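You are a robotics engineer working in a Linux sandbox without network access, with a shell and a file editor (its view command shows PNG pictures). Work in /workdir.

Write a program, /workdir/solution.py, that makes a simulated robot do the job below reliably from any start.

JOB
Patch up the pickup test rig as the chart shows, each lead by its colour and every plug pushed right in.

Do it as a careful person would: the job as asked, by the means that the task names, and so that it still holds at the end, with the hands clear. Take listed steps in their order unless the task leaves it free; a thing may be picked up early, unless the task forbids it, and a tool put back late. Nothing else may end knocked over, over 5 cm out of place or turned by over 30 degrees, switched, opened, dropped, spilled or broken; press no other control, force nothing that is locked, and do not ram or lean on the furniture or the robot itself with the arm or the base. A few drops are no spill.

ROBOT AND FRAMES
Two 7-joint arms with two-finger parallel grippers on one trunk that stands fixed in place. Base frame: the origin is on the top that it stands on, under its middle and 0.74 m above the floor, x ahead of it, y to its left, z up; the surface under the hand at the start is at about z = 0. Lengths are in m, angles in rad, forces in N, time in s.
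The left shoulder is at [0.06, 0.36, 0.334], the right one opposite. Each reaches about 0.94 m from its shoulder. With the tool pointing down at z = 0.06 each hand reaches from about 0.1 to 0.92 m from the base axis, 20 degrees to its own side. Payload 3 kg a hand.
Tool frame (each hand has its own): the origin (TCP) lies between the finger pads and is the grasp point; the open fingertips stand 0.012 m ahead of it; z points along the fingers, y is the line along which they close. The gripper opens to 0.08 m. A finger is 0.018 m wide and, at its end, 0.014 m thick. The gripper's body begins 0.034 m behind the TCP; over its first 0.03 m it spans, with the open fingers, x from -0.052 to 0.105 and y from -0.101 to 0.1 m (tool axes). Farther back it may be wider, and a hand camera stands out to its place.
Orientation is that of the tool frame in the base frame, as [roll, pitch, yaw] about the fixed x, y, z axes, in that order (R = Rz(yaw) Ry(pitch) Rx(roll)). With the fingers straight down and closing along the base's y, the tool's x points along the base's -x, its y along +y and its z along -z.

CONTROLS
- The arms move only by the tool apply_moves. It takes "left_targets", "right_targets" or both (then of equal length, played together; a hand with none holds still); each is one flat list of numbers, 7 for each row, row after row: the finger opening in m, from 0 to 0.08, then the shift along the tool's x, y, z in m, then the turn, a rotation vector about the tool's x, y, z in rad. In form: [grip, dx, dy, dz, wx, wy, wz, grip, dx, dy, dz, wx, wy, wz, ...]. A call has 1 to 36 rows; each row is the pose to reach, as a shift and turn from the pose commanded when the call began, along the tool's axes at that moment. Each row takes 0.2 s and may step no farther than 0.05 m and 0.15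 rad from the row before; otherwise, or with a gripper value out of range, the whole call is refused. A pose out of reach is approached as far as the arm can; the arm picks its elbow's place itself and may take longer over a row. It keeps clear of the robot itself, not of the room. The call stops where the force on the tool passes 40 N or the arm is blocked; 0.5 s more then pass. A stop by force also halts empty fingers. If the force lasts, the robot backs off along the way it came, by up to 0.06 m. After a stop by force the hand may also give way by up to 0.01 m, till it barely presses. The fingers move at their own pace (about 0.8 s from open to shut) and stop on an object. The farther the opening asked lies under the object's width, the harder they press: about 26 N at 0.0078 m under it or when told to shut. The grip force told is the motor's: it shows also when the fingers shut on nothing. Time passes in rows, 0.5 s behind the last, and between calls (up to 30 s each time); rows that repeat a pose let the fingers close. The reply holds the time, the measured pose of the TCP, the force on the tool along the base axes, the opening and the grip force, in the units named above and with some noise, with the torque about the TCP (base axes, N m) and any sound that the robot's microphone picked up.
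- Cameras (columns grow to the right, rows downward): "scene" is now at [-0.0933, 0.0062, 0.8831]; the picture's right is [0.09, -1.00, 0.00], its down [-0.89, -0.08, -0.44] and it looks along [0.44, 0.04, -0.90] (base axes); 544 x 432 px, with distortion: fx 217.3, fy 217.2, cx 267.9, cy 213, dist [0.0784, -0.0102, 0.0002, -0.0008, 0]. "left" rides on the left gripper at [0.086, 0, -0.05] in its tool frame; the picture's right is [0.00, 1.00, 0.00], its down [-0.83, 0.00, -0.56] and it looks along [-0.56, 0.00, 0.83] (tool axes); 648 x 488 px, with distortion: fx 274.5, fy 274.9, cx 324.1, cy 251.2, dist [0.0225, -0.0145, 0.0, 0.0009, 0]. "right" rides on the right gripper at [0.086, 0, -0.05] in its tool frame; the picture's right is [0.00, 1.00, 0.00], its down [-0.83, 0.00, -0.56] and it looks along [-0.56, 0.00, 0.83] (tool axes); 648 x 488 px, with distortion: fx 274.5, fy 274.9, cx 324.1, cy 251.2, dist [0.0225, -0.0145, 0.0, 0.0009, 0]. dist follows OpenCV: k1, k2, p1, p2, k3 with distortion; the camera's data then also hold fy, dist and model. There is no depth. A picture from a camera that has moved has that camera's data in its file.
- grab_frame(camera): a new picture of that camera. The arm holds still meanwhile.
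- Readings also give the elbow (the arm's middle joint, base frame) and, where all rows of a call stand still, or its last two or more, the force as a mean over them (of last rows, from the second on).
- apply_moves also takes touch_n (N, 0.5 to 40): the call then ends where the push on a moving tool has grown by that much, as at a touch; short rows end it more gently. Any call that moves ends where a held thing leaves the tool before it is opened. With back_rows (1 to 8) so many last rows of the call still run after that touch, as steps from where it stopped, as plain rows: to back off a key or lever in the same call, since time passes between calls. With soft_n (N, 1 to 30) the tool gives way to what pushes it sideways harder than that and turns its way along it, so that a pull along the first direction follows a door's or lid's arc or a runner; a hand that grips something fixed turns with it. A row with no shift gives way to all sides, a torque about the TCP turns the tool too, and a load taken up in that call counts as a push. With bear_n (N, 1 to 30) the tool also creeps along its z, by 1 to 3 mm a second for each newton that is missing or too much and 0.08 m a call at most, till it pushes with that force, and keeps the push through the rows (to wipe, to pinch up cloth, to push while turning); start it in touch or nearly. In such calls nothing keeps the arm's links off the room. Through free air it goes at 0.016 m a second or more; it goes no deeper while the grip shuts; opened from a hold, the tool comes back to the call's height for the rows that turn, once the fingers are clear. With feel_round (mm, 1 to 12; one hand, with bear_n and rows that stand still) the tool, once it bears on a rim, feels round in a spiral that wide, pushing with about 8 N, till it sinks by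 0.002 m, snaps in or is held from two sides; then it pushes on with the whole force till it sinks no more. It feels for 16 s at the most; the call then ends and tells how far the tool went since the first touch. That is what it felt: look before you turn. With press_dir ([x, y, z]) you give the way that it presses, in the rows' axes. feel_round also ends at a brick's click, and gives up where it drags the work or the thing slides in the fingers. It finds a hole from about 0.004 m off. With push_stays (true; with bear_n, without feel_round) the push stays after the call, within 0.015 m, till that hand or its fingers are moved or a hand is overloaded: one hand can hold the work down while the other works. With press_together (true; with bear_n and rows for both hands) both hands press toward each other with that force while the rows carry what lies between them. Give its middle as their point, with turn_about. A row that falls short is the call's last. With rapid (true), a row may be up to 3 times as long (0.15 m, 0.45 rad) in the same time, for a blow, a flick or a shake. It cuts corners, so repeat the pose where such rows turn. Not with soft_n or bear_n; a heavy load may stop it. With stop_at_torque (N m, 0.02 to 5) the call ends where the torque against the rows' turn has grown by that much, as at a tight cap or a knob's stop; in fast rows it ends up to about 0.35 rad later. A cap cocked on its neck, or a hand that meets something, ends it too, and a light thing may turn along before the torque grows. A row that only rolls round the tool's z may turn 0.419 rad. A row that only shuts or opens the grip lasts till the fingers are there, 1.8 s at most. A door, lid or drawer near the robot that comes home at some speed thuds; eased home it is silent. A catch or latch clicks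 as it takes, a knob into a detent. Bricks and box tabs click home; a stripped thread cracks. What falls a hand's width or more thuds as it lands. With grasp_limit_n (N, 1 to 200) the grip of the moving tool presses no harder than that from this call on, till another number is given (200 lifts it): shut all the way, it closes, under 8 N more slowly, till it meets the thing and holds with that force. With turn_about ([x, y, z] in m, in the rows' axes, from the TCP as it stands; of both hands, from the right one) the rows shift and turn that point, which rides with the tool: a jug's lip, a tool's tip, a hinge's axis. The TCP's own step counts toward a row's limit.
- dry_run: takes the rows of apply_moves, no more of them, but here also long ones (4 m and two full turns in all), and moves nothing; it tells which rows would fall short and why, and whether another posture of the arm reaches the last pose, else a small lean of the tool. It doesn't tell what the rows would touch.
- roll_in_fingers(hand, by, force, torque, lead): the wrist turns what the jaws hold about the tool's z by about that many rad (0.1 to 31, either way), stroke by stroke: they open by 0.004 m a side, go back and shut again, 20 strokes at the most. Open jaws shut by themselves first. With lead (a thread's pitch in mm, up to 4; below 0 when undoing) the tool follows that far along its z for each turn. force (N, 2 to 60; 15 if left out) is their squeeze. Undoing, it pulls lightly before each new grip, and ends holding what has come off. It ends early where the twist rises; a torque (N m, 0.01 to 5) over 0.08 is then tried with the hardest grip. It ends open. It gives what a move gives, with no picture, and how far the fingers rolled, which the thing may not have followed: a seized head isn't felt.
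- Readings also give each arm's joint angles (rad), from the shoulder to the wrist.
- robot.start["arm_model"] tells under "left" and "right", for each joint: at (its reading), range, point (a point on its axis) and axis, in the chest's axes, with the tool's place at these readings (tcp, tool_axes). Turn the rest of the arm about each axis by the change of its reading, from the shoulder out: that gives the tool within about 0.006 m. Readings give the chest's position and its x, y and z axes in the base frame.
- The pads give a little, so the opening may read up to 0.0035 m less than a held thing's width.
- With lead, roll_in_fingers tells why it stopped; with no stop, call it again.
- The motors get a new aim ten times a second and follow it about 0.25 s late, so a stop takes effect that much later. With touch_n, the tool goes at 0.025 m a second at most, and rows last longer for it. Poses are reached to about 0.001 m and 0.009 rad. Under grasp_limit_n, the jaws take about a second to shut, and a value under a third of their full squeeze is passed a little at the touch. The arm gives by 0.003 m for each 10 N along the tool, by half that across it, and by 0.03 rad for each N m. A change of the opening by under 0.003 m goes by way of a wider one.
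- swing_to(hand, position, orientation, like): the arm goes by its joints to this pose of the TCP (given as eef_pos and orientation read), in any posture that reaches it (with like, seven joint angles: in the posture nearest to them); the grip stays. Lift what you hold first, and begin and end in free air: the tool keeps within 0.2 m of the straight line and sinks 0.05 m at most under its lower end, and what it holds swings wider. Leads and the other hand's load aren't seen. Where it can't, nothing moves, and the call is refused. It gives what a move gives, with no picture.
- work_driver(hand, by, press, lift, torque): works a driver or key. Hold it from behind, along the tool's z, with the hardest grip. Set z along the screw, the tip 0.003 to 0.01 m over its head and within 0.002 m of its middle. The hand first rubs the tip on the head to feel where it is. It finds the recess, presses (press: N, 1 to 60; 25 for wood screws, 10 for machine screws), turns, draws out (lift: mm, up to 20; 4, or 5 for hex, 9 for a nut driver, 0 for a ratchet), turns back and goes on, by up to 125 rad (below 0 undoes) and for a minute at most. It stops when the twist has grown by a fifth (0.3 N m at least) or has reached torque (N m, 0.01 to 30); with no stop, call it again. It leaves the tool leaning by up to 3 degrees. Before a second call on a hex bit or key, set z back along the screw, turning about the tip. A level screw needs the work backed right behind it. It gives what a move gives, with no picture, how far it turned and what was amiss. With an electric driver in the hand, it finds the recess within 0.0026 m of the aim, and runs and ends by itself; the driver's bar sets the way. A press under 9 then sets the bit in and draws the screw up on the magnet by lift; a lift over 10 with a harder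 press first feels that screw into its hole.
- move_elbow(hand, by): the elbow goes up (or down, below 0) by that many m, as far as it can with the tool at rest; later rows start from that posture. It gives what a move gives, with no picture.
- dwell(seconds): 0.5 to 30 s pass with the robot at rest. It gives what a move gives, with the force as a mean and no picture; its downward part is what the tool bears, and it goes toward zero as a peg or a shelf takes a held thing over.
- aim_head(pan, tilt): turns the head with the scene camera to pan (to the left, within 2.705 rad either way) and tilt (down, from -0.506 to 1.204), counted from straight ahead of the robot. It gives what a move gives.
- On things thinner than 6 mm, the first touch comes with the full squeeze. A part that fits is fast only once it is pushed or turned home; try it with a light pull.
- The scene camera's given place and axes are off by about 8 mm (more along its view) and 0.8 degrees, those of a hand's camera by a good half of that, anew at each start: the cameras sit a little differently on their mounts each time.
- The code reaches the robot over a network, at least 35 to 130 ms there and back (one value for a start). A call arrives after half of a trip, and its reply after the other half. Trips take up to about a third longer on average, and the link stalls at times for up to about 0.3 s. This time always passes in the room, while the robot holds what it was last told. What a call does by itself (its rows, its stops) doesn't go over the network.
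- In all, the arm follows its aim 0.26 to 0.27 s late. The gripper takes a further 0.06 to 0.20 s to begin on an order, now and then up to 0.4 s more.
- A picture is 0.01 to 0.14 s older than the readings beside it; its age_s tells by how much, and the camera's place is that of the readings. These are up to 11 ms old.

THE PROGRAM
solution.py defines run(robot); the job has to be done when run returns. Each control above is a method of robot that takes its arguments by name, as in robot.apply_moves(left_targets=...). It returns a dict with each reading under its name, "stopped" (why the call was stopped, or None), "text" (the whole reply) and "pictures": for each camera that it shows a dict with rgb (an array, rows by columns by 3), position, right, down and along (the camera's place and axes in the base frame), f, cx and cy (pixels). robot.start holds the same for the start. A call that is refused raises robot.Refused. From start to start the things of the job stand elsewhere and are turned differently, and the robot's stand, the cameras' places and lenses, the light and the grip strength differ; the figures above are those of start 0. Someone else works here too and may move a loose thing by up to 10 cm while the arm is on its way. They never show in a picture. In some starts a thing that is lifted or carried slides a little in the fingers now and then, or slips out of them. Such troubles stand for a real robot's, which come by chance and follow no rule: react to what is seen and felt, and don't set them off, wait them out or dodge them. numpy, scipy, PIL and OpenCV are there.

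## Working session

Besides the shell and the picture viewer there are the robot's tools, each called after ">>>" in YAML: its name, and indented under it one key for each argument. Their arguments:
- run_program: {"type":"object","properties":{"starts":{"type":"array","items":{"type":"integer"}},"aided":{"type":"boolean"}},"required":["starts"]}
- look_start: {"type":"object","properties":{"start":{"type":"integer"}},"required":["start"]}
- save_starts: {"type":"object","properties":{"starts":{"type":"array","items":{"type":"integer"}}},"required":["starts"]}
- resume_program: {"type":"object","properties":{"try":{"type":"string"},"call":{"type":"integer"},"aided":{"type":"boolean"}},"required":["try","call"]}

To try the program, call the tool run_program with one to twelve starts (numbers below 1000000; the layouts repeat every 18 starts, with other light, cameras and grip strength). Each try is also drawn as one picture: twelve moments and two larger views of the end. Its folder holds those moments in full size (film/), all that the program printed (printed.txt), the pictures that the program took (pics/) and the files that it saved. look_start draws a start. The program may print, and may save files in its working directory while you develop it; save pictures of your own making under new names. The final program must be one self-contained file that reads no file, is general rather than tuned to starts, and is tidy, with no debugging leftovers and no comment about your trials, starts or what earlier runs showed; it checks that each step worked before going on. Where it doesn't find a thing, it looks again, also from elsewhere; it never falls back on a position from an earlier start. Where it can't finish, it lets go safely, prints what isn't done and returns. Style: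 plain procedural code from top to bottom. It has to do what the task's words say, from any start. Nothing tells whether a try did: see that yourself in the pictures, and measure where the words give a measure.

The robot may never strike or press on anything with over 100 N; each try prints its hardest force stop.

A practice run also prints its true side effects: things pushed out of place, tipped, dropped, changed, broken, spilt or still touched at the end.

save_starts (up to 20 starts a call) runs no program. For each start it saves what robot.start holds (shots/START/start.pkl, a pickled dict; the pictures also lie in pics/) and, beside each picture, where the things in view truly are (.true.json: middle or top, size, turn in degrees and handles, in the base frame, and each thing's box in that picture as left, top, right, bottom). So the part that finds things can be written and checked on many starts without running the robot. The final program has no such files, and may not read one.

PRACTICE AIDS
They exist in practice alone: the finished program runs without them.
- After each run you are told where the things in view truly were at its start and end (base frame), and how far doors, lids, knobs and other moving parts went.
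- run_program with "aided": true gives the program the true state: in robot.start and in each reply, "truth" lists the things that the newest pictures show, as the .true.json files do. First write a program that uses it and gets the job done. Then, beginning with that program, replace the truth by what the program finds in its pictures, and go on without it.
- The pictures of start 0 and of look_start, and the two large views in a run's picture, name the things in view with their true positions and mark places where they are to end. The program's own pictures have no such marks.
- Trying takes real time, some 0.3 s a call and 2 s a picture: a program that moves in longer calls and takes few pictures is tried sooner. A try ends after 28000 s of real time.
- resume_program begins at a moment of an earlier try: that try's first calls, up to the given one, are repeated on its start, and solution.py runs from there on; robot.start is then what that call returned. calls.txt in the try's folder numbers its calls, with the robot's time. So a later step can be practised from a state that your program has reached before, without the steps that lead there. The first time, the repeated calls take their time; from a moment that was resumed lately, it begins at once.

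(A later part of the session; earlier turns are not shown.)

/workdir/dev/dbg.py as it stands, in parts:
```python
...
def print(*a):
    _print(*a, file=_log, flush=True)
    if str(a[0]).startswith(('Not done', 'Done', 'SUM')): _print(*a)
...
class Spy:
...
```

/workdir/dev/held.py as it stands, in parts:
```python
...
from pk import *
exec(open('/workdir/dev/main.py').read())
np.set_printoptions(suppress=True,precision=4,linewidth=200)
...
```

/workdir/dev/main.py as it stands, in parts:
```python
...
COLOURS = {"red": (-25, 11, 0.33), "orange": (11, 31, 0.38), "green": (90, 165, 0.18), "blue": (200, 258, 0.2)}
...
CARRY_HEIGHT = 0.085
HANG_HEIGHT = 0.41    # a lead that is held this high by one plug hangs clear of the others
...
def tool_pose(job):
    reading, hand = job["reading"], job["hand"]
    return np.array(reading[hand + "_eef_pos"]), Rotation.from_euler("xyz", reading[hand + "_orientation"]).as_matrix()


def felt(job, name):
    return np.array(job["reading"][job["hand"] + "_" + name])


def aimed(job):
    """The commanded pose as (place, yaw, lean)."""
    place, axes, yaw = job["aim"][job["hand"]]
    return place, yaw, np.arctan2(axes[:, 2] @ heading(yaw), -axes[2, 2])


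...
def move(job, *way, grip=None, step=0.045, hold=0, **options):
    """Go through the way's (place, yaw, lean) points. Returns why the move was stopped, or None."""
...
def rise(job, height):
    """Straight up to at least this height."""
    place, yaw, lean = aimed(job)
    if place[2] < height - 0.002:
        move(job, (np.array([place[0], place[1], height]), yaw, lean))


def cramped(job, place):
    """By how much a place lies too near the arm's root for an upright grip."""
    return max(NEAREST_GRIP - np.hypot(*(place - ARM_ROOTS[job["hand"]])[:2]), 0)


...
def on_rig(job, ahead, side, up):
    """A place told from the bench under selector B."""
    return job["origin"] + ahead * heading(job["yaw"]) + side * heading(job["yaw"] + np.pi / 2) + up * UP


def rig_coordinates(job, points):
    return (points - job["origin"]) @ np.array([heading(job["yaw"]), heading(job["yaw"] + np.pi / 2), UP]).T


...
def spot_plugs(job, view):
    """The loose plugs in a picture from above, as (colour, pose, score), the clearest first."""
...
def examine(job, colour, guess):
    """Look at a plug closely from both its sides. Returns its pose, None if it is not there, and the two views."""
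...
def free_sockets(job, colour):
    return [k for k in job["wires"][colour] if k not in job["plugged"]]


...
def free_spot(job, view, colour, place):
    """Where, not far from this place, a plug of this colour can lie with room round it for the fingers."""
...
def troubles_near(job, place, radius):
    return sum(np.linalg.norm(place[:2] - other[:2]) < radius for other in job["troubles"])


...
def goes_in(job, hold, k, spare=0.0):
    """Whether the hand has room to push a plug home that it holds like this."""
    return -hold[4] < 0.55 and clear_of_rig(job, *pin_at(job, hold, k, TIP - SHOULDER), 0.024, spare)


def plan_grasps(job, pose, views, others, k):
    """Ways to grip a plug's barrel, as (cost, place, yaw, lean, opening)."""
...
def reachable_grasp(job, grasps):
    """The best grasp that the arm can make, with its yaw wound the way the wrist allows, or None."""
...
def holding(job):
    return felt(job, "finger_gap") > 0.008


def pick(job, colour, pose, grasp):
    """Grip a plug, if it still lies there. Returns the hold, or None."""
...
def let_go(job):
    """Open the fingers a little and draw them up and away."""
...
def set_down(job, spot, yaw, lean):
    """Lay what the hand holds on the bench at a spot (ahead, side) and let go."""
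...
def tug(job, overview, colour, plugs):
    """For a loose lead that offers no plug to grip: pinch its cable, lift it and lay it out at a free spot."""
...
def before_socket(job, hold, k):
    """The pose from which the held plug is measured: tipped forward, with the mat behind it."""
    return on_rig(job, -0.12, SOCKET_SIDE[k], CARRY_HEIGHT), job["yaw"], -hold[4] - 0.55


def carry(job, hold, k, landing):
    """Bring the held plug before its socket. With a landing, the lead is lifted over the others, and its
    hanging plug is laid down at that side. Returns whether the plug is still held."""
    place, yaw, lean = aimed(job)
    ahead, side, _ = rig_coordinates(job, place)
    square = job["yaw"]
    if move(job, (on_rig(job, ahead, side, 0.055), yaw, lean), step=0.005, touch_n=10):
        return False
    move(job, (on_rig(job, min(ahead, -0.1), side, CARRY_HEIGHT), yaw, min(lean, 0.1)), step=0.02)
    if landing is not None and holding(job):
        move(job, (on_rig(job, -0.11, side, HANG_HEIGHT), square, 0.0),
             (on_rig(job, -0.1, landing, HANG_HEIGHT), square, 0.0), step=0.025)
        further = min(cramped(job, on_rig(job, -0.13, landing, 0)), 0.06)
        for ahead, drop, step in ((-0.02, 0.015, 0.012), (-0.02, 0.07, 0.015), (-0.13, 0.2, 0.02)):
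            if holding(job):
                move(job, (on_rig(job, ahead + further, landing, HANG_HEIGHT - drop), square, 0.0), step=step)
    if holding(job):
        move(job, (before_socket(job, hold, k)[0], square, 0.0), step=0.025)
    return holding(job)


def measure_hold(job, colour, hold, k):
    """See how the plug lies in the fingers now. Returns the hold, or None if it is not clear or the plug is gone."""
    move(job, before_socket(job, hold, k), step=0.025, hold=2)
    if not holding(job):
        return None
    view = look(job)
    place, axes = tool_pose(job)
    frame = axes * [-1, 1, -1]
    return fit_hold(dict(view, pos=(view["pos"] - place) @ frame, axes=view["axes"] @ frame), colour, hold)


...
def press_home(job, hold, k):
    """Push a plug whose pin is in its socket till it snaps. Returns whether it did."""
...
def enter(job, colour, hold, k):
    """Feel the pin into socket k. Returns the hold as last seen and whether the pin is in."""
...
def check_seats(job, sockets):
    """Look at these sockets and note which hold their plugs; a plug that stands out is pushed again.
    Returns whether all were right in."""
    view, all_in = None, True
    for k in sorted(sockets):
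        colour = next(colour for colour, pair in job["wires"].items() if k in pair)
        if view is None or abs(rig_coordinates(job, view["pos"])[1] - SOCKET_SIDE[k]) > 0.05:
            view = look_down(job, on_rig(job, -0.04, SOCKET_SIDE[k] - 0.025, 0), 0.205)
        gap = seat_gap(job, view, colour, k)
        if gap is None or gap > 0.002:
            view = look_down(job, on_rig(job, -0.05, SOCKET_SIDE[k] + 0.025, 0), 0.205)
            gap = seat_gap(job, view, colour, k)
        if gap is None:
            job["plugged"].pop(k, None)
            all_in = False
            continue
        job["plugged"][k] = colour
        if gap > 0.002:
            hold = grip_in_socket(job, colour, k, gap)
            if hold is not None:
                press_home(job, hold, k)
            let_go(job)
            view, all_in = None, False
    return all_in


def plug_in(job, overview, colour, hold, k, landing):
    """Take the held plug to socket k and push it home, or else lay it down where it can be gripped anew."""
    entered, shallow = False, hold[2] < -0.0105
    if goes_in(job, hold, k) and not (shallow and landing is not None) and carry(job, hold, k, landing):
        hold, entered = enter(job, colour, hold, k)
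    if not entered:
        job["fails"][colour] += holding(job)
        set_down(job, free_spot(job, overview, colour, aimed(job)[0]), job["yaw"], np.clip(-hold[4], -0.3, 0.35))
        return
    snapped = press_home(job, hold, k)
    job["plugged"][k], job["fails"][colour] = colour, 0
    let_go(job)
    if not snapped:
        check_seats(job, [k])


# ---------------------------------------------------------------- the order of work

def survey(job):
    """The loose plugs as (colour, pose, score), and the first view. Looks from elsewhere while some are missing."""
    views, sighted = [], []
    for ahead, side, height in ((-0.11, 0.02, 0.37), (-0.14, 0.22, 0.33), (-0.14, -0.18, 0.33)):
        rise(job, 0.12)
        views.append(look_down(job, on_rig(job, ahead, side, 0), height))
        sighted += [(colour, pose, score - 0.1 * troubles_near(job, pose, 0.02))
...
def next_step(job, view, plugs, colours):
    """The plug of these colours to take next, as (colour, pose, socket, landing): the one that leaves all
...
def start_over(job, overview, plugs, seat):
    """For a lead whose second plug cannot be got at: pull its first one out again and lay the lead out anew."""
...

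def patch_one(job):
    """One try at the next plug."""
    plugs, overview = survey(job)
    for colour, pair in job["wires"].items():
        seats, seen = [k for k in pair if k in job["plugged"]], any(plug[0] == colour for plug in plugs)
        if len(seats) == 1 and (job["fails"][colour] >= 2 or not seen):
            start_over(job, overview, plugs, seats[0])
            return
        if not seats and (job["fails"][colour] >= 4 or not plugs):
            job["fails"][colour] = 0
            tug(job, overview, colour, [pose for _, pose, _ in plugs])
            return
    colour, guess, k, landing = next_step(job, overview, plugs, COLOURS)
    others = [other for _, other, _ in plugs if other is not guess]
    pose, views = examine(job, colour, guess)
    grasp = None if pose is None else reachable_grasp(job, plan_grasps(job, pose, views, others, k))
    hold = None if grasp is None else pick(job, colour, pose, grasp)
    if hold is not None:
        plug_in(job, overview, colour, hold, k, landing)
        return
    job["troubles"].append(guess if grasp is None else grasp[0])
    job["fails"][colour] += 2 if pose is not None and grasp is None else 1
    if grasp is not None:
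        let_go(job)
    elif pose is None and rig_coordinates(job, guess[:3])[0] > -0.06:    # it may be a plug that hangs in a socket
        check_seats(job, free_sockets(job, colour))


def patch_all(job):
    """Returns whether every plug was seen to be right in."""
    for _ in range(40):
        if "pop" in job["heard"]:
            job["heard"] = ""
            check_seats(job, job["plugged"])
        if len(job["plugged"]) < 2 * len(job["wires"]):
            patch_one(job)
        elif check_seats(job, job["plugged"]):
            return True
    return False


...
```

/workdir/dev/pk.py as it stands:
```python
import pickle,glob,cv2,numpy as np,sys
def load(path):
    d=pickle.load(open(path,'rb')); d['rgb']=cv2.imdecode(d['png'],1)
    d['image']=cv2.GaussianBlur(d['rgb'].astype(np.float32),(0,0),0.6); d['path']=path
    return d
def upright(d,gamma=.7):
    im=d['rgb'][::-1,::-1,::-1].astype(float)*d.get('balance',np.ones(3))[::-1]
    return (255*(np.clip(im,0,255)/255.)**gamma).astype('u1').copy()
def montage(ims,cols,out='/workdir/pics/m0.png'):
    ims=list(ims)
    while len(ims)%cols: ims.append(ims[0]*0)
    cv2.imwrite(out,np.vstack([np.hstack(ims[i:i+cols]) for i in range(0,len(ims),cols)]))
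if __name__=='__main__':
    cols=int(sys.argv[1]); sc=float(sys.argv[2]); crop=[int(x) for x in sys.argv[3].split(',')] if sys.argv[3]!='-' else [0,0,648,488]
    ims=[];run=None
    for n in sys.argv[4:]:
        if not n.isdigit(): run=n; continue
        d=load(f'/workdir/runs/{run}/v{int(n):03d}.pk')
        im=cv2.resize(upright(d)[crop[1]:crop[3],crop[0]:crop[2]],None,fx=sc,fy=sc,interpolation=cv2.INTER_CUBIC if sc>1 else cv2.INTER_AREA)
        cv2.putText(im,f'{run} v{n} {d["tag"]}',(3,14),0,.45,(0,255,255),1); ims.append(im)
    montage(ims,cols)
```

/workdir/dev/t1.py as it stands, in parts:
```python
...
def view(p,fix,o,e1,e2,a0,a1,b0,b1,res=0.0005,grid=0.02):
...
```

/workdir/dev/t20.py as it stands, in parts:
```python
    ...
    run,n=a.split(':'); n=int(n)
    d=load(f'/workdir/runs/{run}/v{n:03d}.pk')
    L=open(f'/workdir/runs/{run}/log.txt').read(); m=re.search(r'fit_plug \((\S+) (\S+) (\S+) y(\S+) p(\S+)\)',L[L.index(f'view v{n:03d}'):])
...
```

```bash
cd /workdir && cat > dev/mk.py <<'E'
"""mk.py RUN VIEW [extra.py]: a test solution that goes on from the job saved with that view."""
import sys,pickle,base64
run,n=sys.argv[1],int(sys.argv[2])
d=pickle.load(open(f'/workdir/runs/{run}/v{n:03d}.pk','rb')); job=d['job']; job.pop('reading')
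print('call',d['call'],job['plugged'])
extra=open(sys.argv[3]).read() if len(sys.argv)>3 else ''
open('/workdir/solution.py','w').write(open('/workdir/dev/main.py').read()+open('/workdir/dev/dbg.py').read()+f'''
import base64
def body(job):
    print('Done' if patch_all(job) else 'Not done')
{extra}
def run(robot):
    job = pickle.loads(base64.b64decode({base64.b64encode(pickle.dumps(job))!r}))
    job['robot'] = Spy(robot); job['reading'] = robot.dwell(seconds=0.5)
    place, axes = tool_pose(job)
    job["aim"][job["hand"]] = (place, axes, np.arctan2(-axes[0, 1], axes[1, 1]))
    body(job)
    rise(job, 0.3)
''')
E
python dev/mk.py 012_start24 48
```

```text
call 251 {0: 'red', 6: 'orange', 7: 'orange', 5: 'green', 4: 'green', 3: 'blue', 1: 'blue'}
```

>>> resume_program:
  try: "012_start24"
  call: 250

```text
start 24: the program ran to its end; ended at 789 s after 258 calls; force stops 5, the hardest at 56 N; side effects: none; picture: runs/013_start24/film.png
truly, at the start (base frame, m): red patch lead middle [0.207, -0.053, 0.005]; red jack plug middle [0.332, -0.083, 0.007], turned 68.0 degrees; red jack plug middle [0.288, -0.148, 0.007], turned 52.0 degrees; blue patch lead middle [0.214, 0.15, 0.003]; blue jack plug middle [0.336, 0.172, 0.007], turned 90.0 degrees; blue jack plug middle [0.336, 0.126, 0.007], turned 90.0 degrees; green patch lead middle [0.246, -0.317, 0.003]; green jack plug middle [0.344, -0.242, 0.007], turned 117.0 degrees; green jack plug middle [0.365, -0.283, 0.007], turned 117.0 degrees; orange patch lead middle [0.247, -0.014, 0.005]; orange jack plug middle [0.368, 0.027, 0.007], turned 100.0 degrees; orange jack plug middle [0.368, -0.031, 0.007], turned 96.0 degrees; patch chart middle [0.636, -0.03, 0.133], turned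 -90.0 degrees; red scrap tray middle [0.28, -0.465, 0.014], turned -90.0 degrees
truly, at the end (base frame, m): red patch lead middle [0.32, 0.148, 0.023]; red jack plug middle [0.416, 0.056, 0.03], turned 90.0 degrees; blue patch lead middle [0.3, 0.079, 0.016]; blue jack plug middle [0.416, 0.012, 0.03], turned 90.0 degrees; green patch lead middle [0.305, -0.059, 0.042]; green jack plug middle [0.416, -0.101, 0.03], turned 90.0 degrees; green jack plug middle [0.416, -0.032, 0.03], turned 91.0 degrees; orange patch lead middle [0.297, -0.182, 0.018]; orange jack plug middle [0.417, -0.224, 0.03], turned -89.0 degrees; orange jack plug middle [0.417, -0.147, 0.03], turned -90.0 degrees; pickup leaflet middle [0.529, -0.66, 0.133], turned -90.0 degrees; patch chart middle [0.636, -0.03, 0.133], turned -90.0 degrees; red scrap tray middle [0.28, -0.465, 0.014], turned -90.0 degrees; cream pickup cover middle [0.395, -0.87, 0.009], turned -87.0 degrees; new copper coil middle [0.25, -0.835, 0.006], turned -82.0 degrees; pickup baseplate middle [0.33, -0.86, 0.009], turned -94.0 degrees
Done
```

```bash
cd /workdir && python dev/lg.py 013_start24; cut -c1-250 runs/013_start24/log.txt | head -70; grep "passed its" runs/013_start24/log.txt | cut -c1-200
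```

```text
== 013_start24
 SHORT SHORT sw
#6 v001 red>2 (0.352 0.338 y22) g:0.3 h(-1,-7,-7.0) T20s s0:-0.25 s1:-0.25 s2:0.25 s3:0.25 s4:None s4:None s5:None s5:None s6:None s6:None s7:None s7:None sw
#56 v017 green>5 (0.331 -0.249 y30) g:0.0 h(4,-8,-6.5) T20s
#84 v022 green>4 (0.309 -0.226 y-53) g:0.0 h(3,-8,-7.0) T20s sw
#114 v027 orange>6 (0.287 -0.021 y-60) L-0.26 g:NONE
#121 v030 orange>6 (0.287 -0.021 y-60) L-0.26 g:NONE
#128 v033 g:-3. SET_DOWN TUG
#149 v036 orange>6 (0.302 -0.048 y22) L-0.26 g:4.6 STOP(stopped in row 5 (left hand): the force on the tool passed its limit a  ['stops ) STOP(stopped in row 6 (left hand): the force on the tool passed its limit a  ['stops ) STOP(stopped in row 4 (left hand): the force on the tool passed its limit a  ['stops ) STOP(stopped in row 4 (left hand): the force on the tool passed its limit a  ['stops ) h(-8,-5,-16.1) ENTER-F T4@0.0316 SET_DOWN sw
#178 v041 orange>6 (0.236 -0.032 y60) L-0.26 g:0.9 h(4,-10,-13.4) T20s sw
#211 v046 orange>7 (0.316 -0.265 y-45) g:0.3 h(3,-9,-12.9) T8 h(3,-10,-10.8) T20s s0:-0.25 s1:0.0 s2:0.25 s3:0.5 s4:1.5 s5:0.75 s6:0.5 s7:1.0
Done t=787.0 calls=255
    #1 395.4 l n8 [0.3391, 0.2401, 0.1724] F [0.0, -0.3, -0.5] g 0.0798 q [-0.9  0.1  1.5  2.5  2.9 -0.6 -2.2]    ['left hand out of reach, approached as far as the arm can:row 1 (row 1: joint 5, 6 at its end (1 is at the shoulder); short by 0.037 m 
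    #2 396.2 l n3 [0.339, 0.24, 0.1724] F [0.2, 1.0, 0.1] g 0.0798 q [-0.9  0.1  1.5  2.5  2.9 -0.6 -2.2]    ['left hand out of reach, approached as far as the arm can:row 1 (row 1: joint 5, 6 at its end (1 is at the shoulder); short by 0.037 m and 0
    #3 398.2 l n6 [0.3529, 0.2329, 0.2022] F [-0.3, -0.2, -0.9] g 0.0798 q [-1.6  0.4  2.3  2.7  2.4 -0.5 -2.3]    ['stops so far:1, the hardest at 40 N']
    #4 399.7 l n4 [0.3534, 0.233, 0.2783] F [-0.3, -0.3, -0.4] g 0.0798 q [-2.   0.7  2.8  3.   1.9 -0.5 -1.6]    ['stops so far:1, the hardest at 40 N']
    #5 405.6 swing [0.3529, 0.2339, 0.2797] [0.319, -0.405, 0.012, 2.59, 0.136, 1.34, 0.279] None
    #6 407.7 l n7 [0.3356, 0.0314, 0.2913] F [-0.3, 0.3, -0.4] g 0.0798 q [ 0.5 -0.1  0.3  2.3  0.3  1.3  0.6]    ['stops so far:1, the hardest at 40 N']
    view v001 survey
spot_plugs g(0.332 -0.249 30 s1.05) o(0.265 -0.035 -45 s1.04) g(0.348 -0.284 30 s1.03) o(0.288 -0.023 -60 s1.02) r(0.353 0.339 22 s0.99) [1.7s]
survey r(0.353 0.339 22 s0.89) [1.8s]
next_step red (0.3527 0.3387 0.0063 y22 p0.0) > 2 landing None [0.0s]
    #8 412.2 l n10 [0.4098, 0.2974, 0.1156] F [-1.1, -0.1, 0.3] g 0.0798 q [ 0.2  0.1 -0.   2.6  0.1  0.9  0.1]    ['stops so far:1, the hardest at 40 N']
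    view v002 examine
    #10 413.9 l n4 [0.3756, 0.3792, 0.1169] F [0.3, 0.9, 0.3] g 0.0798 q [ 0.1 -0.  -0.1  2.7 -0.   0.8 -0. ]    ['stops so far:1, the hardest at 40 N']
    view v003 examine
fit_plug (0.3532 0.3374 0.0066 y18 p0.0) [0.81 0.82] centre [0.366  0.3415 0.0066] true [] [0.2s]
examine [1.01, 0.99] [1.0s]
plan_grasps ['0.3'] [1.5s]
reachable_grasp cost 0.34 [0.3533 0.3374 0.0143] yaw 18 lean 0.12 open 0.029 [0.0s]
    #13 421.6 l n8 [0.3523, 0.3364, 0.0649] F [1.1, -0.5, 0.1] g 0.0286 q [-1.5 -0.4  2.   2.9  1.6  0.2 -0.7]    ['stops so far:1, the hardest at 40 N']
    view v004 pick
    #15 423.3 l n2 [0.3528, 0.3368, 0.045] F [-0.3, 0.3, 0.1] g 0.0286 q [-1.6 -0.5  2.1  2.9  1.7  0.3 -0.8]    ['stops so far:1, the hardest at 40 N']
    #16 425.1 l n6 [0.3538, 0.3366, 0.0162] F [-0.3, -0.5, 0.5] g 0.0286 q [-1.6 -0.6  2.2  2.8  1.9  0.4 -0.9] 5   ['stops so far:1, the hardest at 40 N']
    #17 426.4 l n3 [0.3529, 0.3375, 0.014] F [-0.3, 0.0, 0.2] g 0.0286 q [-1.6 -0.7  2.2  2.8  1.9  0.4 -0.9] 5   ['stops so far:1, the hardest at 40 N']
    #18 427.7 l n1 [0.3529, 0.3375, 0.0139] F [-0.3, 0.1, 0.4] g 0.0117 q [-1.6 -0.7  2.2  2.8  1.9  0.4 -0.9]    ['stops so far:1, the hardest at 40 N']
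pick (-0.0006 -0.0000 -0.0073 y0 p-6.9) [0.4s]
    #19 430.1 l n9 [0.3534, 0.3367, 0.0552] F [-1.3, -0.5, -0.1] g 0.0117 q [-1.5 -0.4  2.1  2.9  1.7  0.3 -0.8] 10   ['stops so far:1, the hardest at 40 N']
    #20 431.4 l n3 [0.3543, 0.3332, 0.0852] F [-0.2, 0.3, -0.2] g 0.0117 q [-1.2 -0.3  1.6  3.   1.2  0.2 -0.4]    ['stops so far:1, the hardest at 40 N']
    #21 434.4 l n12 [0.3053, 0.0542, 0.0854] F [-0.4, 0.7, -1.1] g 0.0117 q [-0.8 -0.5  1.9  2.7  1.1  0.6  0.2]    ['stops so far:1, the hardest at 40 N']
carry True [0.0s]
    #22 436.3 l n6 [0.3048, 0.0549, 0.0852] F [0.4, 0.5, 0.3] g 0.0117 q [-1.2 -0.5  2.   2.5  0.9  1.   0.1]    ['stops so far:1, the hardest at 40 N']
    view v005 measure_hold
measure_hold (-0.0012 -0.0007 -0.0066 y0 p-7.0) [0.6s]
    #24 439.1 l n7 [0.3611, 0.0562, 0.0365] F [0.3, 1.5, 0.3] g 0.0117 q [-1.1 -0.7  2.2  2.5  1.3  0.5 -0.1]    ['stops so far:1, the hardest at 40 N']
    #25 440.2 l n2 [0.3684, 0.0553, 0.0358] F [-0.1, 0.1, 0.0] g 0.0117 q [-1.1 -0.7  2.2  2.5  1.3  0.5 -0.1]    ['stops so far:1, the hardest at 40 N']
    #26 441.2 l n2 [0.3675, 0.0566, 0.0369] F [-0.2, 1.5, -0.8] g 0.0117 q [-1.1 -0.7  2.2  2.5  1.3  0.5 -0.1]    ['stops so far:1, the hardest at 40 N']
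    #27 444.3 l n12 [0.3851, 0.0561, 0.0375] F [-2.8, -1.1, -0.7] g 0.0117 q [-1.2 -0.7  2.2  2.5  1.3  0.5 -0.1] 8   ['stops so far:1, the hardest at 40 N']
enter True [0.7s]
    #28 446.5 l n8 [0.4021, 0.0562, 0.0372] F [-0.1, 0.7, -1.0] g 0.0117 q [-1.2 -0.8  2.2  2.4  1.3  0.5 -0.1] 20 stopped in row 8 (left hand): TOUCHes on the row's line, as far along  snap ['stops so far:1, the hardest at 40 N']
press_home True [0.0s]
    #29 447.9 l n1 [0.4021, 0.0563, 0.038] F [0.6, 0.8, 0.1] g 0.0237 q [-1.2 -0.8  2.2  2.4  1.3  0.5 -0.1]    ['stops so far:1, the hardest at 40 N']
    #30 448.8 l n1 [0.3979, 0.0547, 0.068] F [-0.3, -1.2, -0.3] g 0.0237 q [-1.1 -0.7  2.1  2.5  1.2  0.5 -0. ]    ['stops so far:1, the hardest at 40 N']
    #31 449.8 l n2 [0.3976, 0.056, 0.1193] F [-0.7, 0.4, 0.5] g 0.0237 q [-0.9 -0.6  1.8  2.5  1.   0.6  0.1]    ['stops so far:1, the hardest at 40 N']
    #32 451.9 l n7 [0.4234, 0.2142, 0.1265] F [0.7, 0.5, -0.1] g 0.08 q [-1.4 -0.5  1.8  2.4  0.7  1.1 -0.2]    ['stops so far:1, the hardest at 40 N']
    view v006 check_seats
seat_gap 0 -0.25 [0.2s]
    #34 453.6 l n4 [0.42, 0.1244, 0.1271] F [0.8, -0.7, 1.0] g 0.08 q [-1.4 -0.6  1.9  2.3  0.8  1.2 -0.1]    ['stops so far:1, the hardest at 40 N']
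    view v007 check_seats
seat_gap 1 -0.25 [0.2s]
    #36 455.7 l n5 [0.4214, 0.0307, 0.1268] F [0.3, -0.2, -0.1] g 0.08 q [-1.4 -0.7  2.   2.1  0.8  1.2  0.1]    ['stops so far:1, the hardest at 40 N']
    view v008 check_seats
seat_gap 2 0.25 [0.2s]
seat_gap 3 0.25 [0.0s]
    #38 457.5 l n4 [0.4221, -0.0559, 0.1244] F [0.1, 0.5, -0.2] g 0.08 q [-1.5 -0.8  2.1  1.9  0.9  1.3  0.2]    ['stops so far:1, the hardest at 40 N']
    view v009 check_seats
seat_gap 4 None [0.2s]
    #40 459.3 l n4 [0.412, -0.008, 0.1261] F [-1.0, 0.4, 0.0] g 0.08 q [-1.4 -0.7  2.1  2.1  0.9  1.3  0.1]    ['stops so far:1, the hardest at 40 N']
    view v010 check_seats
seat_gap 4 None [0.2s]
    #42 461.4 l n5 [0.425, -0.1263, 0.1243] F [1.0, -1.0, 0.2] g 0.08 q [-1.5 -0.9  2.2  1.7  0.9  1.4  0.3]    ['stops so far:1, the hardest at 40 N']
    view v011 check_seats
seat_gap 5 None [0.2s]
    #44 463.1 l n4 [0.414, -0.0766, 0.1254] F [0.6, 0.0, -0.9] g 0.08 q [-1.5 -0.8  2.1  1.9  0.9  1.3  0.2]    ['stops so far:1, the hardest at 40 N']
    view v012 check_seats
seat_gap 5 None [0.2s]
    #46 465.1 l n5 [0.4234, -0.1716, 0.1241] F [0.7, 0.3, -0.3] g 0.08 q [-1.6 -0.9  2.2  1.5  1.   1.4  0.4]    ['stops so far:1, the hardest at 40 N']
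    view v013 check_seats
seat_gap 6 None [0.2s]
    #48 467.0 l n4 [0.4136, -0.122, 0.1247] F [-0.3, -0.2, -0.5] g 0.08 q [-1.5 -0.8  2.2  1.7  0.9  1.4  0.3]    ['stops so far:1, the hardest at 40 N']
    view v014 check_seats
seat_gap 6 None [0.2s]
    #164 644.8 l n22 [0.3134, -0.037, 0.1505] F [2.6, -0.2, -9.1] g 0.012 q [ 1.6  0.1 -0.6  2.5  0.   0.6  1.5]  stopped in row 5 (left hand): the force on the tool passed its limit a  ['stops so far
    #165 647.1 l n22 [0.3287, -0.0556, 0.1602] F [2.0, 2.3, -10.2] g 0.0121 q [ 1.6  0.2 -0.6  2.4  0.1  0.6  1.4]  stopped in row 6 (left hand): the force on the tool passed its limit a  ['stops so f
    #166 649.3 l n19 [0.3391, -0.0708, 0.16] F [1.7, 3.7, -11.8] g 0.0121 q [ 1.6  0.2 -0.5  2.3  0.1  0.7  1.3]  stopped in row 4 (left hand): the force on the tool passed its limit a  ['stops so far
    #167 651.4 l n10 [0.3324, -0.0957, 0.1475] F [2.9, 6.1, -9.7] g 0.0122 q [ 1.5  0.3 -0.5  2.3  0.2  0.7  1.2]  stopped in row 4 (left hand): the force on the tool passed its limit a  ['stops so fa
```

View /workdir/runs/013_start24/film.png

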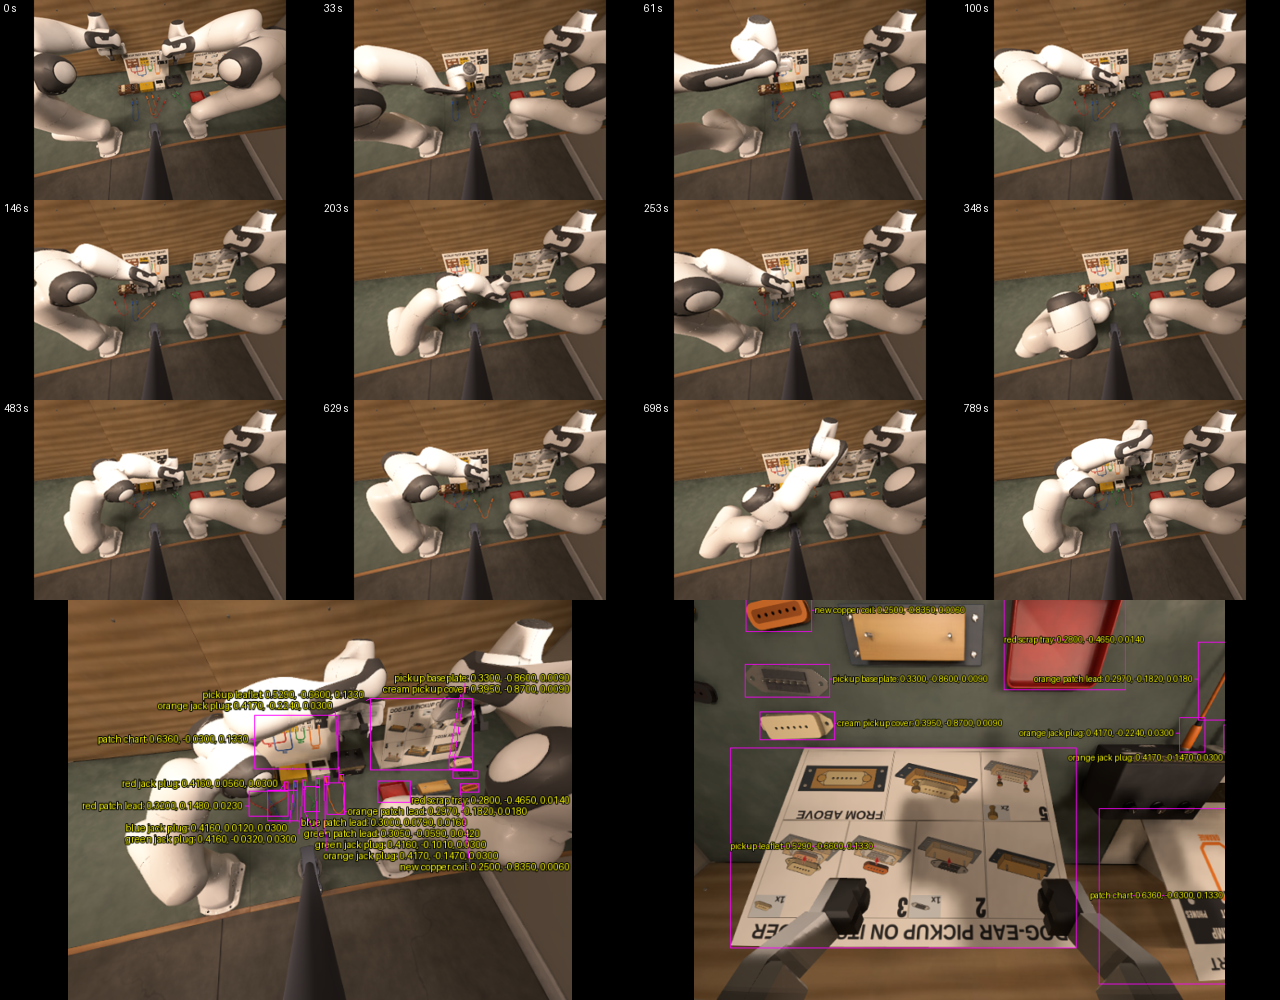

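```bash
cd /workdir && python dev/pk.py 3 0.75 - 013_start24 27 28 33 36 37 40 41 46 55; awk '/#128 /,/#180 /' runs/013_start24/log.txt | sed "s/\['stops so far.*//" | cut -c1-200 | grep -v "view"
```

```text
    #128 584.9 l n7 [0.3365, 0.0309, 0.29] F [-0.3, 0.2, 0.6] g 0.0803 q [ 0.8 -0.1 -0.1  2.3  0.3  1.3  0.6]    
spot_plugs o(0.265 -0.035 -53 s1.04) o(0.288 -0.023 -60 s1.04) [0.8s]
survey o(0.265 -0.035 -53 s1.04) o(0.288 -0.023 -60 s0.84) [0.9s]
    #130 587.8 l n6 [0.2696, 0.074, 0.1717] F [-0.8, -0.5, -0.7] g 0.0803 q [ 0.9 -0.1 -0.1  2.7  0.3  0.9  0.6]    
    #132 589.6 l n5 [0.2699, -0.0274, 0.171] F [-0.6, 0.4, 0.9] g 0.0803 q [ 1.   0.1 -0.   2.4  0.4  0.9  0.7]    
reachable_grasp cost -3.75 [0.2115 0.0239 0.0124] yaw -50 lean 0.0 open 0.018 [0.0s]
    #135 593.4 l n8 [0.2117, 0.025, 0.1021] F [0.9, 0.0, 0.3] g 0.0181 q [1.1 0.  0.1 2.8 0.  0.3 0.3]    
    #136 594.7 l n3 [0.212, 0.0234, 0.042] F [-0.6, 0.2, 0.1] g 0.0181 q [ 1.1  0.2  0.   2.8 -0.1  0.1  0.3]    
    #137 596.5 l n6 [0.2112, 0.0238, 0.0135] F [0.2, -1.2, -0.2] g 0.0181 q [ 1.1  0.4  0.   2.8 -0.1  0.   0.4] 5   
    #138 597.8 l n3 [0.2113, 0.024, 0.0126] F [-0.5, 0.0, 0.1] g 0.0181 q [ 1.1  0.4  0.   2.8 -0.1  0.   0.4] 5   
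    #139 599.1 l n1 [0.2113, 0.024, 0.0125] F [0.0, -0.5, 0.3] g 0.0032 q [ 1.1  0.4  0.   2.8 -0.1  0.   0.4]    
    #140 604.1 l n22 [0.2111, 0.024, 0.122] F [0.1, -0.3, 0.8] g 0.0032 q [ 1.  -0.1  0.1  2.8  0.   0.4  0.3] 6   
    #141 608.4 l n18 [0.2113, 0.0237, 0.2119] F [-0.1, -0.1, -0.3] g 0.0032 q [ 1.1 -0.3  0.   2.8  0.   0.7  0.3] 6   
free_spot (-0.11, np.float64(-0.16499999999999987)) [0.2s]
    #142 611.8 l n12 [0.3643, -0.1535, 0.2502] F [-0.1, 0.0, -0.6] g 0.0032 q [1.  0.3 0.  1.8 0.  1.2 0.1]    
    #143 615.0 l n13 [0.2248, -0.1529, 0.0462] F [0.2, 0.6, 0.0] g 0.0032 q [1.2 0.5 0.1 2.1 0.1 0.7 0.3]    
    #144 616.9 l n6 [0.2257, -0.1539, 0.0163] F [-0.8, -0.9, -0.4] g 0.0032 q [1.2 0.6 0.1 2.1 0.1 0.6 0.3] 4   
    #145 618.2 l n1 [0.2257, -0.1539, 0.0163] F [-0.4, 0.0, 0.1] g 0.0238 q [1.2 0.6 0.1 2.1 0.1 0.6 0.3]    
    #146 619.3 l n2 [0.2288, -0.1581, 0.0453] F [-0.2, 0.0, -0.3] g 0.0238 q [1.2 0.6 0.1 2.1 0.1 0.7 0.3]    
    #147 620.5 l n2 [0.2291, -0.1599, 0.1204] F [-0.2, 0.7, 0.2] g 0.0238 q [1.2 0.4 0.1 2.1 0.1 0.8 0.3]    
set_down None [0.0s]
    #148 621.3 l n1 [0.2331, -0.1623, 0.1508] F [1.5, -0.1, -0.2] g 0.0238 q [1.2 0.3 0.1 2.1 0.1 0.9 0.3]    
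tug None [1.7s]
    #149 624.0 l n10 [0.3379, 0.0305, 0.2914] F [-0.2, -0.2, 0.7] g 0.0798 q [ 0.9 -0.1 -0.1  2.3  0.3  1.3  0.6]    
spot_plugs o(0.282 -0.215 -30 s1.02) o(0.303 -0.048 22 s1.02) r(0.325 -0.404 0 s0.50) [0.9s]
survey o(0.282 -0.215 -30 s1.02) o(0.303 -0.048 22 s1.02) [1.0s]
next_step orange (0.3027 -0.0484 0.0063 y22 p0.0) > 6 landing -0.259 [0.0s]
    #151 627.0 l n6 [0.3244, -0.0063, 0.1157] F [0.6, 1.1, -0.4] g 0.0798 q [ 1.   0.2 -0.1  2.4  0.4  0.9  0.5]    
    #153 628.6 l n4 [0.36, -0.0897, 0.1171] F [0.8, 0.4, -0.8] g 0.0798 q [ 1.   0.4 -0.1  2.   0.4  1.   0.6]    
fit_plug (0.3024 -0.0480 0.0084 y23 p-0.4) [0.81 0.75] centre [ 0.3149 -0.0429  0.0083] true [] [0.1s]
examine [0.99, 1.01] [0.9s]
plan_grasps ['4.7'] [0.9s]
reachable_grasp cost 4.66 [ 0.3068 -0.0467  0.0156] yaw 34 lean 0.32 open 0.033 [0.0s]
    #156 633.4 l n10 [0.3071, -0.0469, 0.0653] F [0.7, 0.6, -0.4] g 0.0332 q [ 1.7  0.4 -0.6  2.4 -0.2  0.4  1.9]    
    #158 635.0 l n2 [0.3066, -0.0458, 0.0444] F [0.1, -0.5, -0.2] g 0.0332 q [ 1.7  0.5 -0.6  2.4 -0.1  0.4  1.9]    
    #159 636.8 l n6 [0.3063, -0.0468, 0.0163] F [-0.4, -0.8, 0.4] g 0.0332 q [ 1.8  0.6 -0.6  2.4  0.1  0.3  1.8] 5   
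    #160 638.0 l n3 [0.3066, -0.0468, 0.0149] F [0.4, 0.1, -0.2] g 0.0332 q [ 1.8  0.6 -0.6  2.4  0.1  0.3  1.8] 5   
    #161 639.3 l n1 [0.3068, -0.0468, 0.0149] F [1.4, -0.6, 0.6] g 0.0119 q [ 1.8  0.6 -0.6  2.4  0.1  0.3  1.8]    
pick (-0.0063 -0.0000 -0.0047 y0 p-18.7) [0.4s]
    #162 641.5 l n8 [0.3078, -0.0459, 0.0537] F [2.8, 0.6, -2.8] g 0.0119 q [ 1.9  0.5 -0.7  2.4  0.   0.4  1.8] 10   
    #163 642.6 l n2 [0.3087, -0.0456, 0.0835] F [4.6, 0.4, -6.3] g 0.012 q [ 1.6  0.3 -0.5  2.5  0.2  0.4  1.5]    
    #164 644.8 l n22 [0.3134, -0.037, 0.1505] F [2.6, -0.2, -9.1] g 0.012 q [ 1.6  0.1 -0.6  2.5  0.   0.6  1.5]  stopped in row 5 (left hand): the force on the tool passed its limit a  
    #165 647.1 l n22 [0.3287, -0.0556, 0.1602] F [2.0, 2.3, -10.2] g 0.0121 q [ 1.6  0.2 -0.6  2.4  0.1  0.6  1.4]  stopped in row 6 (left hand): the force on the tool passed its limit a  
    #166 649.3 l n19 [0.3391, -0.0708, 0.16] F [1.7, 3.7, -11.8] g 0.0121 q [ 1.6  0.2 -0.5  2.3  0.1  0.7  1.3]  stopped in row 4 (left hand): the force on the tool passed its limit a  
    #167 651.4 l n10 [0.3324, -0.0957, 0.1475] F [2.9, 6.1, -9.7] g 0.0122 q [ 1.5  0.3 -0.5  2.3  0.2  0.7  1.2]  stopped in row 4 (left hand): the force on the tool passed its limit a  
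    #168 652.9 l n4 [0.3098, -0.1407, 0.0811] F [8.9, 24.2, -7.4] g 0.0126 q [ 1.4  0.5 -0.3  2.2  0.3  0.5  1. ]    
carry True [0.1s]
    #169 654.3 l n4 [0.309, -0.1427, 0.0839] F [7.3, 20.2, -5.4] g 0.0122 q [ 1.3  0.5 -0.2  2.1  0.4  0.7  0.8]    
measure_hold (-0.0085 -0.0009 -0.0049 y1 p-16.1) [0.6s]
enter False [0.6s]
free_spot (-0.11, np.float64(-0.17999999999999988)) [0.2s]
    #171 656.9 l n5 [0.3187, -0.1651, 0.0467] F [2.8, 17.8, 0.4] g 0.0118 q [ 1.7  0.7 -0.5  2.1  0.1  0.3  1.2]    
    #172 658.7 l n6 [0.3206, -0.1637, 0.0316] F [1.0, 8.8, 0.8] g 0.0118 q [ 1.7  0.7 -0.5  2.1  0.1  0.3  1.2] 4 stopped in row 5 (left hand): TOUCHes on the row's line, as far along   
    #173 660.4 l n1 [0.3195, -0.1656, 0.0307] F [-0.3, 0.8, -0.1] g 0.0239 q [ 1.7  0.7 -0.5  2.1  0.1  0.3  1.2]    
    #174 661.5 l n2 [0.3111, -0.1658, 0.0596] F [-0.3, -0.5, -0.2] g 0.0237 q [ 1.7  0.6 -0.6  2.2  0.1  0.4  1.2]    
    #175 662.7 l n2 [0.311, -0.1643, 0.1203] F [-0.3, 0.1, -0.1] g 0.0237 q [ 1.8  0.5 -0.6  2.2  0.   0.5  1.2]    
set_down None [0.0s]
    #176 665.0 l n8 [0.3369, 0.0288, 0.291] F [0.6, 0.0, -0.6] g 0.0801 q [ 1.6 -0.2 -0.8  2.3  0.2  1.2  0.7]    
    #177 666.9 swing [0.3371, 0.0312, 0.2903] [0.913, -0.138, -0.148, 2.311, 0.262, 1.269, 0.656] None
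    #178 668.2 l n3 [0.3371, 0.0312, 0.2905] F [0.3, 0.5, 0.4] g 0.0801 q [ 0.9 -0.1 -0.2  2.3  0.3  1.3  0.7]    
spot_plugs o(0.237 -0.032 60 s1.05) o(0.297 -0.230 -15 s1.03) [0.9s]
survey o(0.237 -0.032 60 s1.05) o(0.297 -0.230 -15 s1.03) [1.0s]
next_step orange (0.2366 -0.0320 0.0063 y60 p0.0) > 6 landing -0.259 [0.0s]
    #180 671.4 l n7 [0.3181, -0.0531, 0.1159] F [-0.1, 0.0, -0.5] g 0.0801 q [ 1.   0.3 -0.   2.3  0.4  0.9  0.6]    
```

View /workdir/pics/m0.png

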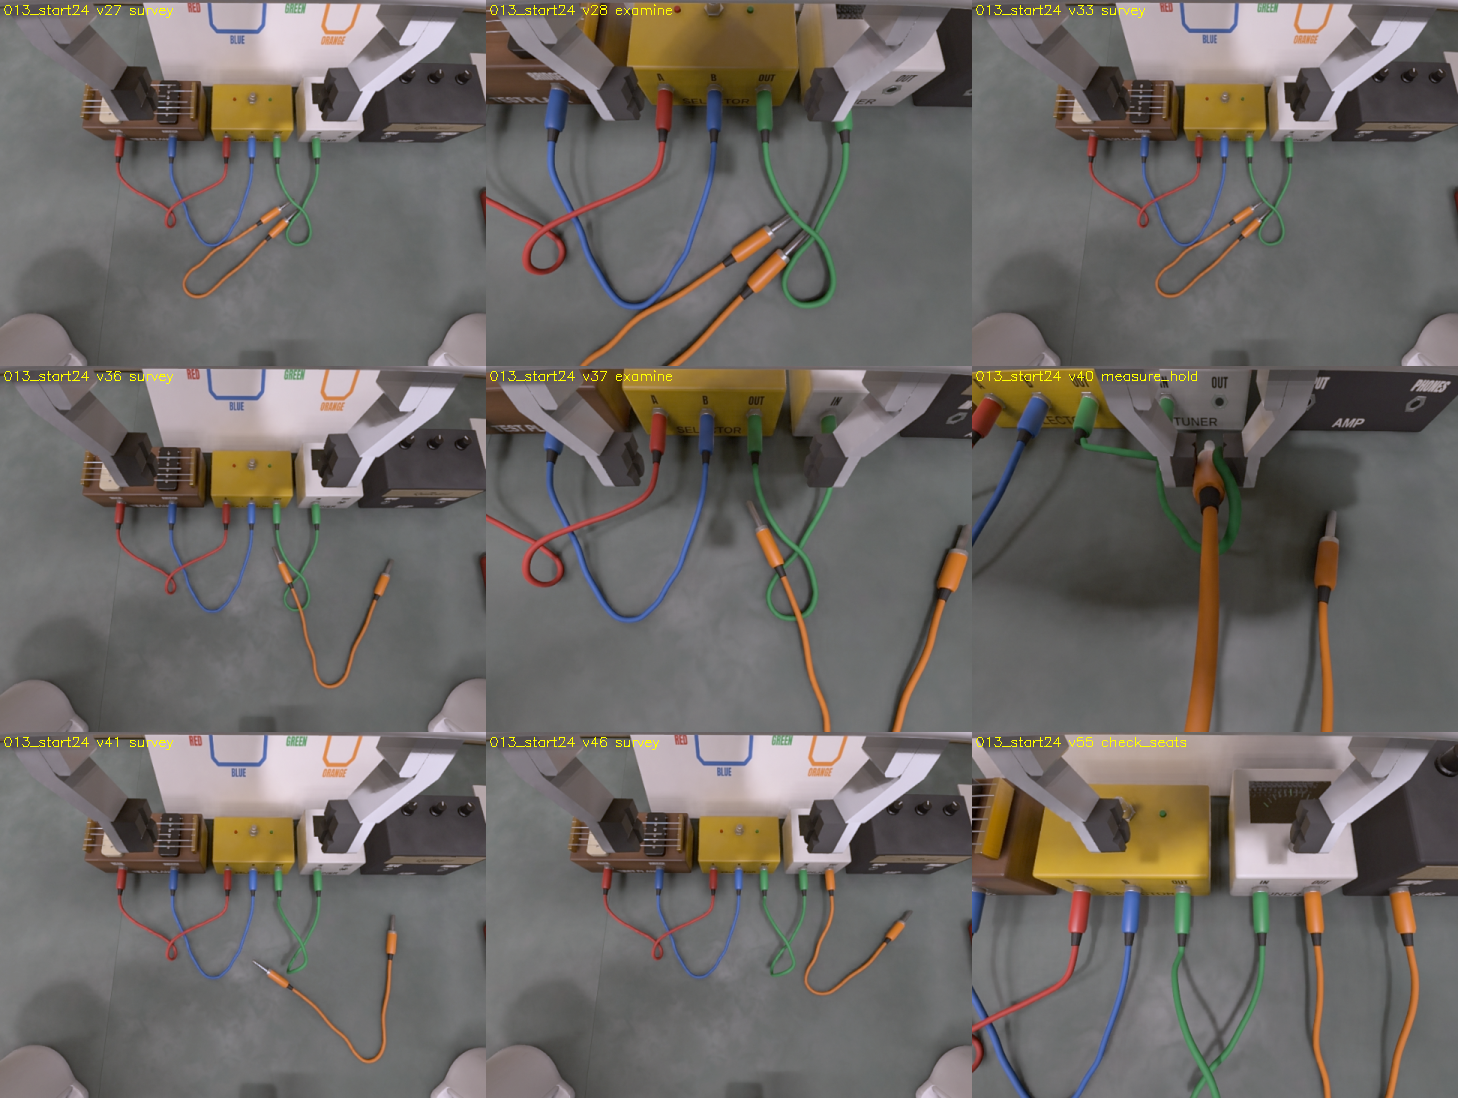

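```bash
cd /workdir && python - <<'E'
s=open('dev/main.py').read()
def rep(a,b):
    global s
    assert s.count(a)==1,(s.count(a),a)
    s=s.replace(a,b)
a=s.index('def carry('); b=s.index('def measure_hold(')
s=s[:a]+'''def carry(job, hold, k, landing):
    """Bring the held plug before its socket. With a landing, the lead is lifted over the others, and its
    hanging plug is laid down at that side. Returns whether it got there, neither caught nor lost."""
    place, yaw, lean = aimed(job)
    ahead, side, _ = rig_coordinates(job, place)
    square, feeling = job["yaw"], {"step": 0.02, "touch_n": 8}
    way = [(on_rig(job, ahead, side, 0.055), yaw, lean, feeling),
           (on_rig(job, min(ahead, -0.1), side, CARRY_HEIGHT), yaw, min(lean, 0.1), feeling)]
    if landing is not None:
        further = min(cramped(job, on_rig(job, -0.13, landing, 0)), 0.06)
        way += [(on_rig(job, -0.11, side, HANG_HEIGHT), square, 0.0, feeling)]
        way += [(on_rig(job, ahead + further, landing, HANG_HEIGHT - drop), square, 0.0, {"step": step})
                for ahead, drop, step in ((-0.1 - further, 0.0, 0.025), (-0.02, 0.015, 0.012),
                                          (-0.02, 0.07, 0.015), (-0.13, 0.2, 0.02))]
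    for *point, options in way + [(before_socket(job, hold, k)[0], square, 0.0, feeling)]:
        move(job, point, **options)
        if job["reading"]["stopped"] or not holding(job) or np.linalg.norm(felt(job, "contact_force")) > 7:
            return False
    return True


'''+s[b:]
a=s.index('def plug_in('); b=s.index('# ---------------------------------------------------------------- the order')
s=s[:a]+'''def plug_in(job, overview, colour, hold, k, landing):
    """Take the held plug to socket k and push it home, or else lay it down where it can be gripped anew."""
    place, yaw, lean = aimed(job)
    entered, shallow = False, hold[2] < -0.011
    if goes_in(job, hold, k) and not (shallow and landing is not None):
        if carry(job, hold, k, landing):
            hold, entered = enter(job, colour, hold, k)
        elif holding(job):    # it has caught on another lead
            job["fails"][colour] += 1
            job["troubles"].append(place)
            set_down(job, rig_coordinates(job, place)[:2], yaw, lean)
            return
    if not entered:
        job["fails"][colour] += holding(job)
        set_down(job, free_spot(job, overview, colour, aimed(job)[0]), job["yaw"], np.clip(-hold[4], -0.3, 0.35))
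        return
    snapped = press_home(job, hold, k)
    job["plugged"][k], job["fails"][colour] = colour, 0
    let_go(job)
    if not snapped:
        check_seats(job, [k])


'''+s[b:]
a=s.index('def patch_one('); b=s.index('def patch_all(')
s=s[:a]+'''def found_in_socket(job, colour):
    """Whether a plug of this colour that was taken for loose turns out to be in one of its sockets."""
    sockets = free_sockets(job, colour)
    check_seats(job, sockets)
    return free_sockets(job, colour) != sockets


def patch_one(job):
    """One try at the next plug."""
    plugs, overview = survey(job)
    for colour, pair in job["wires"].items():
        seats, seen = [k for k in pair if k in job["plugged"]], any(plug[0] == colour for plug in plugs)
        if len(seats) == 1 and (job["fails"][colour] >= 2 or not seen):
            if not found_in_socket(job, colour):
                start_over(job, overview, plugs, seats[0])
            return
        if not seats and (job["fails"][colour] >= 4 or not plugs):
            job["fails"][colour] = 0
            if not found_in_socket(job, colour):
                tug(job, overview, colour, [pose for _, pose, _ in plugs])
            return
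    colour, guess, k, landing = next_step(job, overview, plugs, COLOURS)
    pose, views = examine(job, colour, guess)
    grasps = [] if pose is None else plan_grasps(job, pose, views, [p for _, p, _ in plugs if p is not guess], k)
    if len(free_sockets(job, colour)) == 2 and not troubles_near(job, guess, 0.02):
        grasps = [grasp for grasp in grasps if grasp[0] < 2.5]    # rather try its other plug than a tight grip
    grasp = reachable_grasp(job, grasps)
    hold = None if grasp is None else pick(job, colour, pose, grasp)
    if hold is not None:
        plug_in(job, overview, colour, hold, k, landing)
        return
    job["troubles"].append(guess if grasp is None else grasp[0])
    job["fails"][colour] += 1
    if grasp is not None:
        let_go(job)
    elif pose is None and rig_coordinates(job, guess[:3])[0] > -0.06:
        found_in_socket(job, colour)


'''+s[b:]
rep('''            if hold is not None:
                press_home(job, hold, k)
            let_go(job)
''','''            if hold is None:    # it may only lie before the socket
                del job["plugged"][k]
            else:
                press_home(job, hold, k)
            let_go(job)
''')
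open('dev/main.py','w').write(s)
E
cat dev/t11.py
```

```text
import sys,time; sys.path.insert(0,'/workdir/dev')
from held import *
for run,n in [a.split(':') for a in sys.argv[1:]]:
    v=load(f'/workdir/runs/{run}/v{int(n):03d}.pk'); job=dict(v['job'],troubles=[])
    t=time.time(); pl=spot_plugs(job,v); t1=time.time()
    print(run,n,' '.join(f'{c[0]}({rig_coordinates(job,p[:3])[1]:.3f} {np.degrees(p[3]):.0f} s{s:.2f})' for c,p,s in pl))
    r=next_step(job,v,[p for p in pl if p[2]>.6],COLOURS); print('   ',r[0],rig_coordinates(job,r[1][:3])[1].round(3),r[2:],round(t1-t,1),round(time.time()-t1,1))
```

```bash
cd /workdir && cat > dev/t22.py <<'E'
import sys,time; sys.path.insert(0,'/workdir/dev')
from pk import *; from main import *
for a in sys.argv[1:]:
    run,n=a.split(':')
    v=load(f'/workdir/runs/{run}/v{int(n):03d}.pk'); job=dict(v['job'],troubles=[])
    pl=[p for p in spot_plugs(job,v) if p[2]>.6]
    for _ in range(3):
        r=next_step(job,v,pl,COLOURS); print(a,r[0],r[1][:2].round(3),r[2:]); job['troubles'].append(r[1])
E
python dev/t22.py 013_start24:36 013_start24:27
```

```text
013_start24:36 orange [ 0.303 -0.048] (6, -0.259)
013_start24:36 orange [ 0.282 -0.215] (7, -0.13599999999999998)
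013_start24:36 orange [ 0.303 -0.048] (6, -0.259)
013_start24:27 orange [ 0.288 -0.021] (6, -0.259)
013_start24:27 orange [ 0.288 -0.021] (6, -0.259)
013_start24:27 orange [ 0.265 -0.035] (7, -0.13599999999999998)
```

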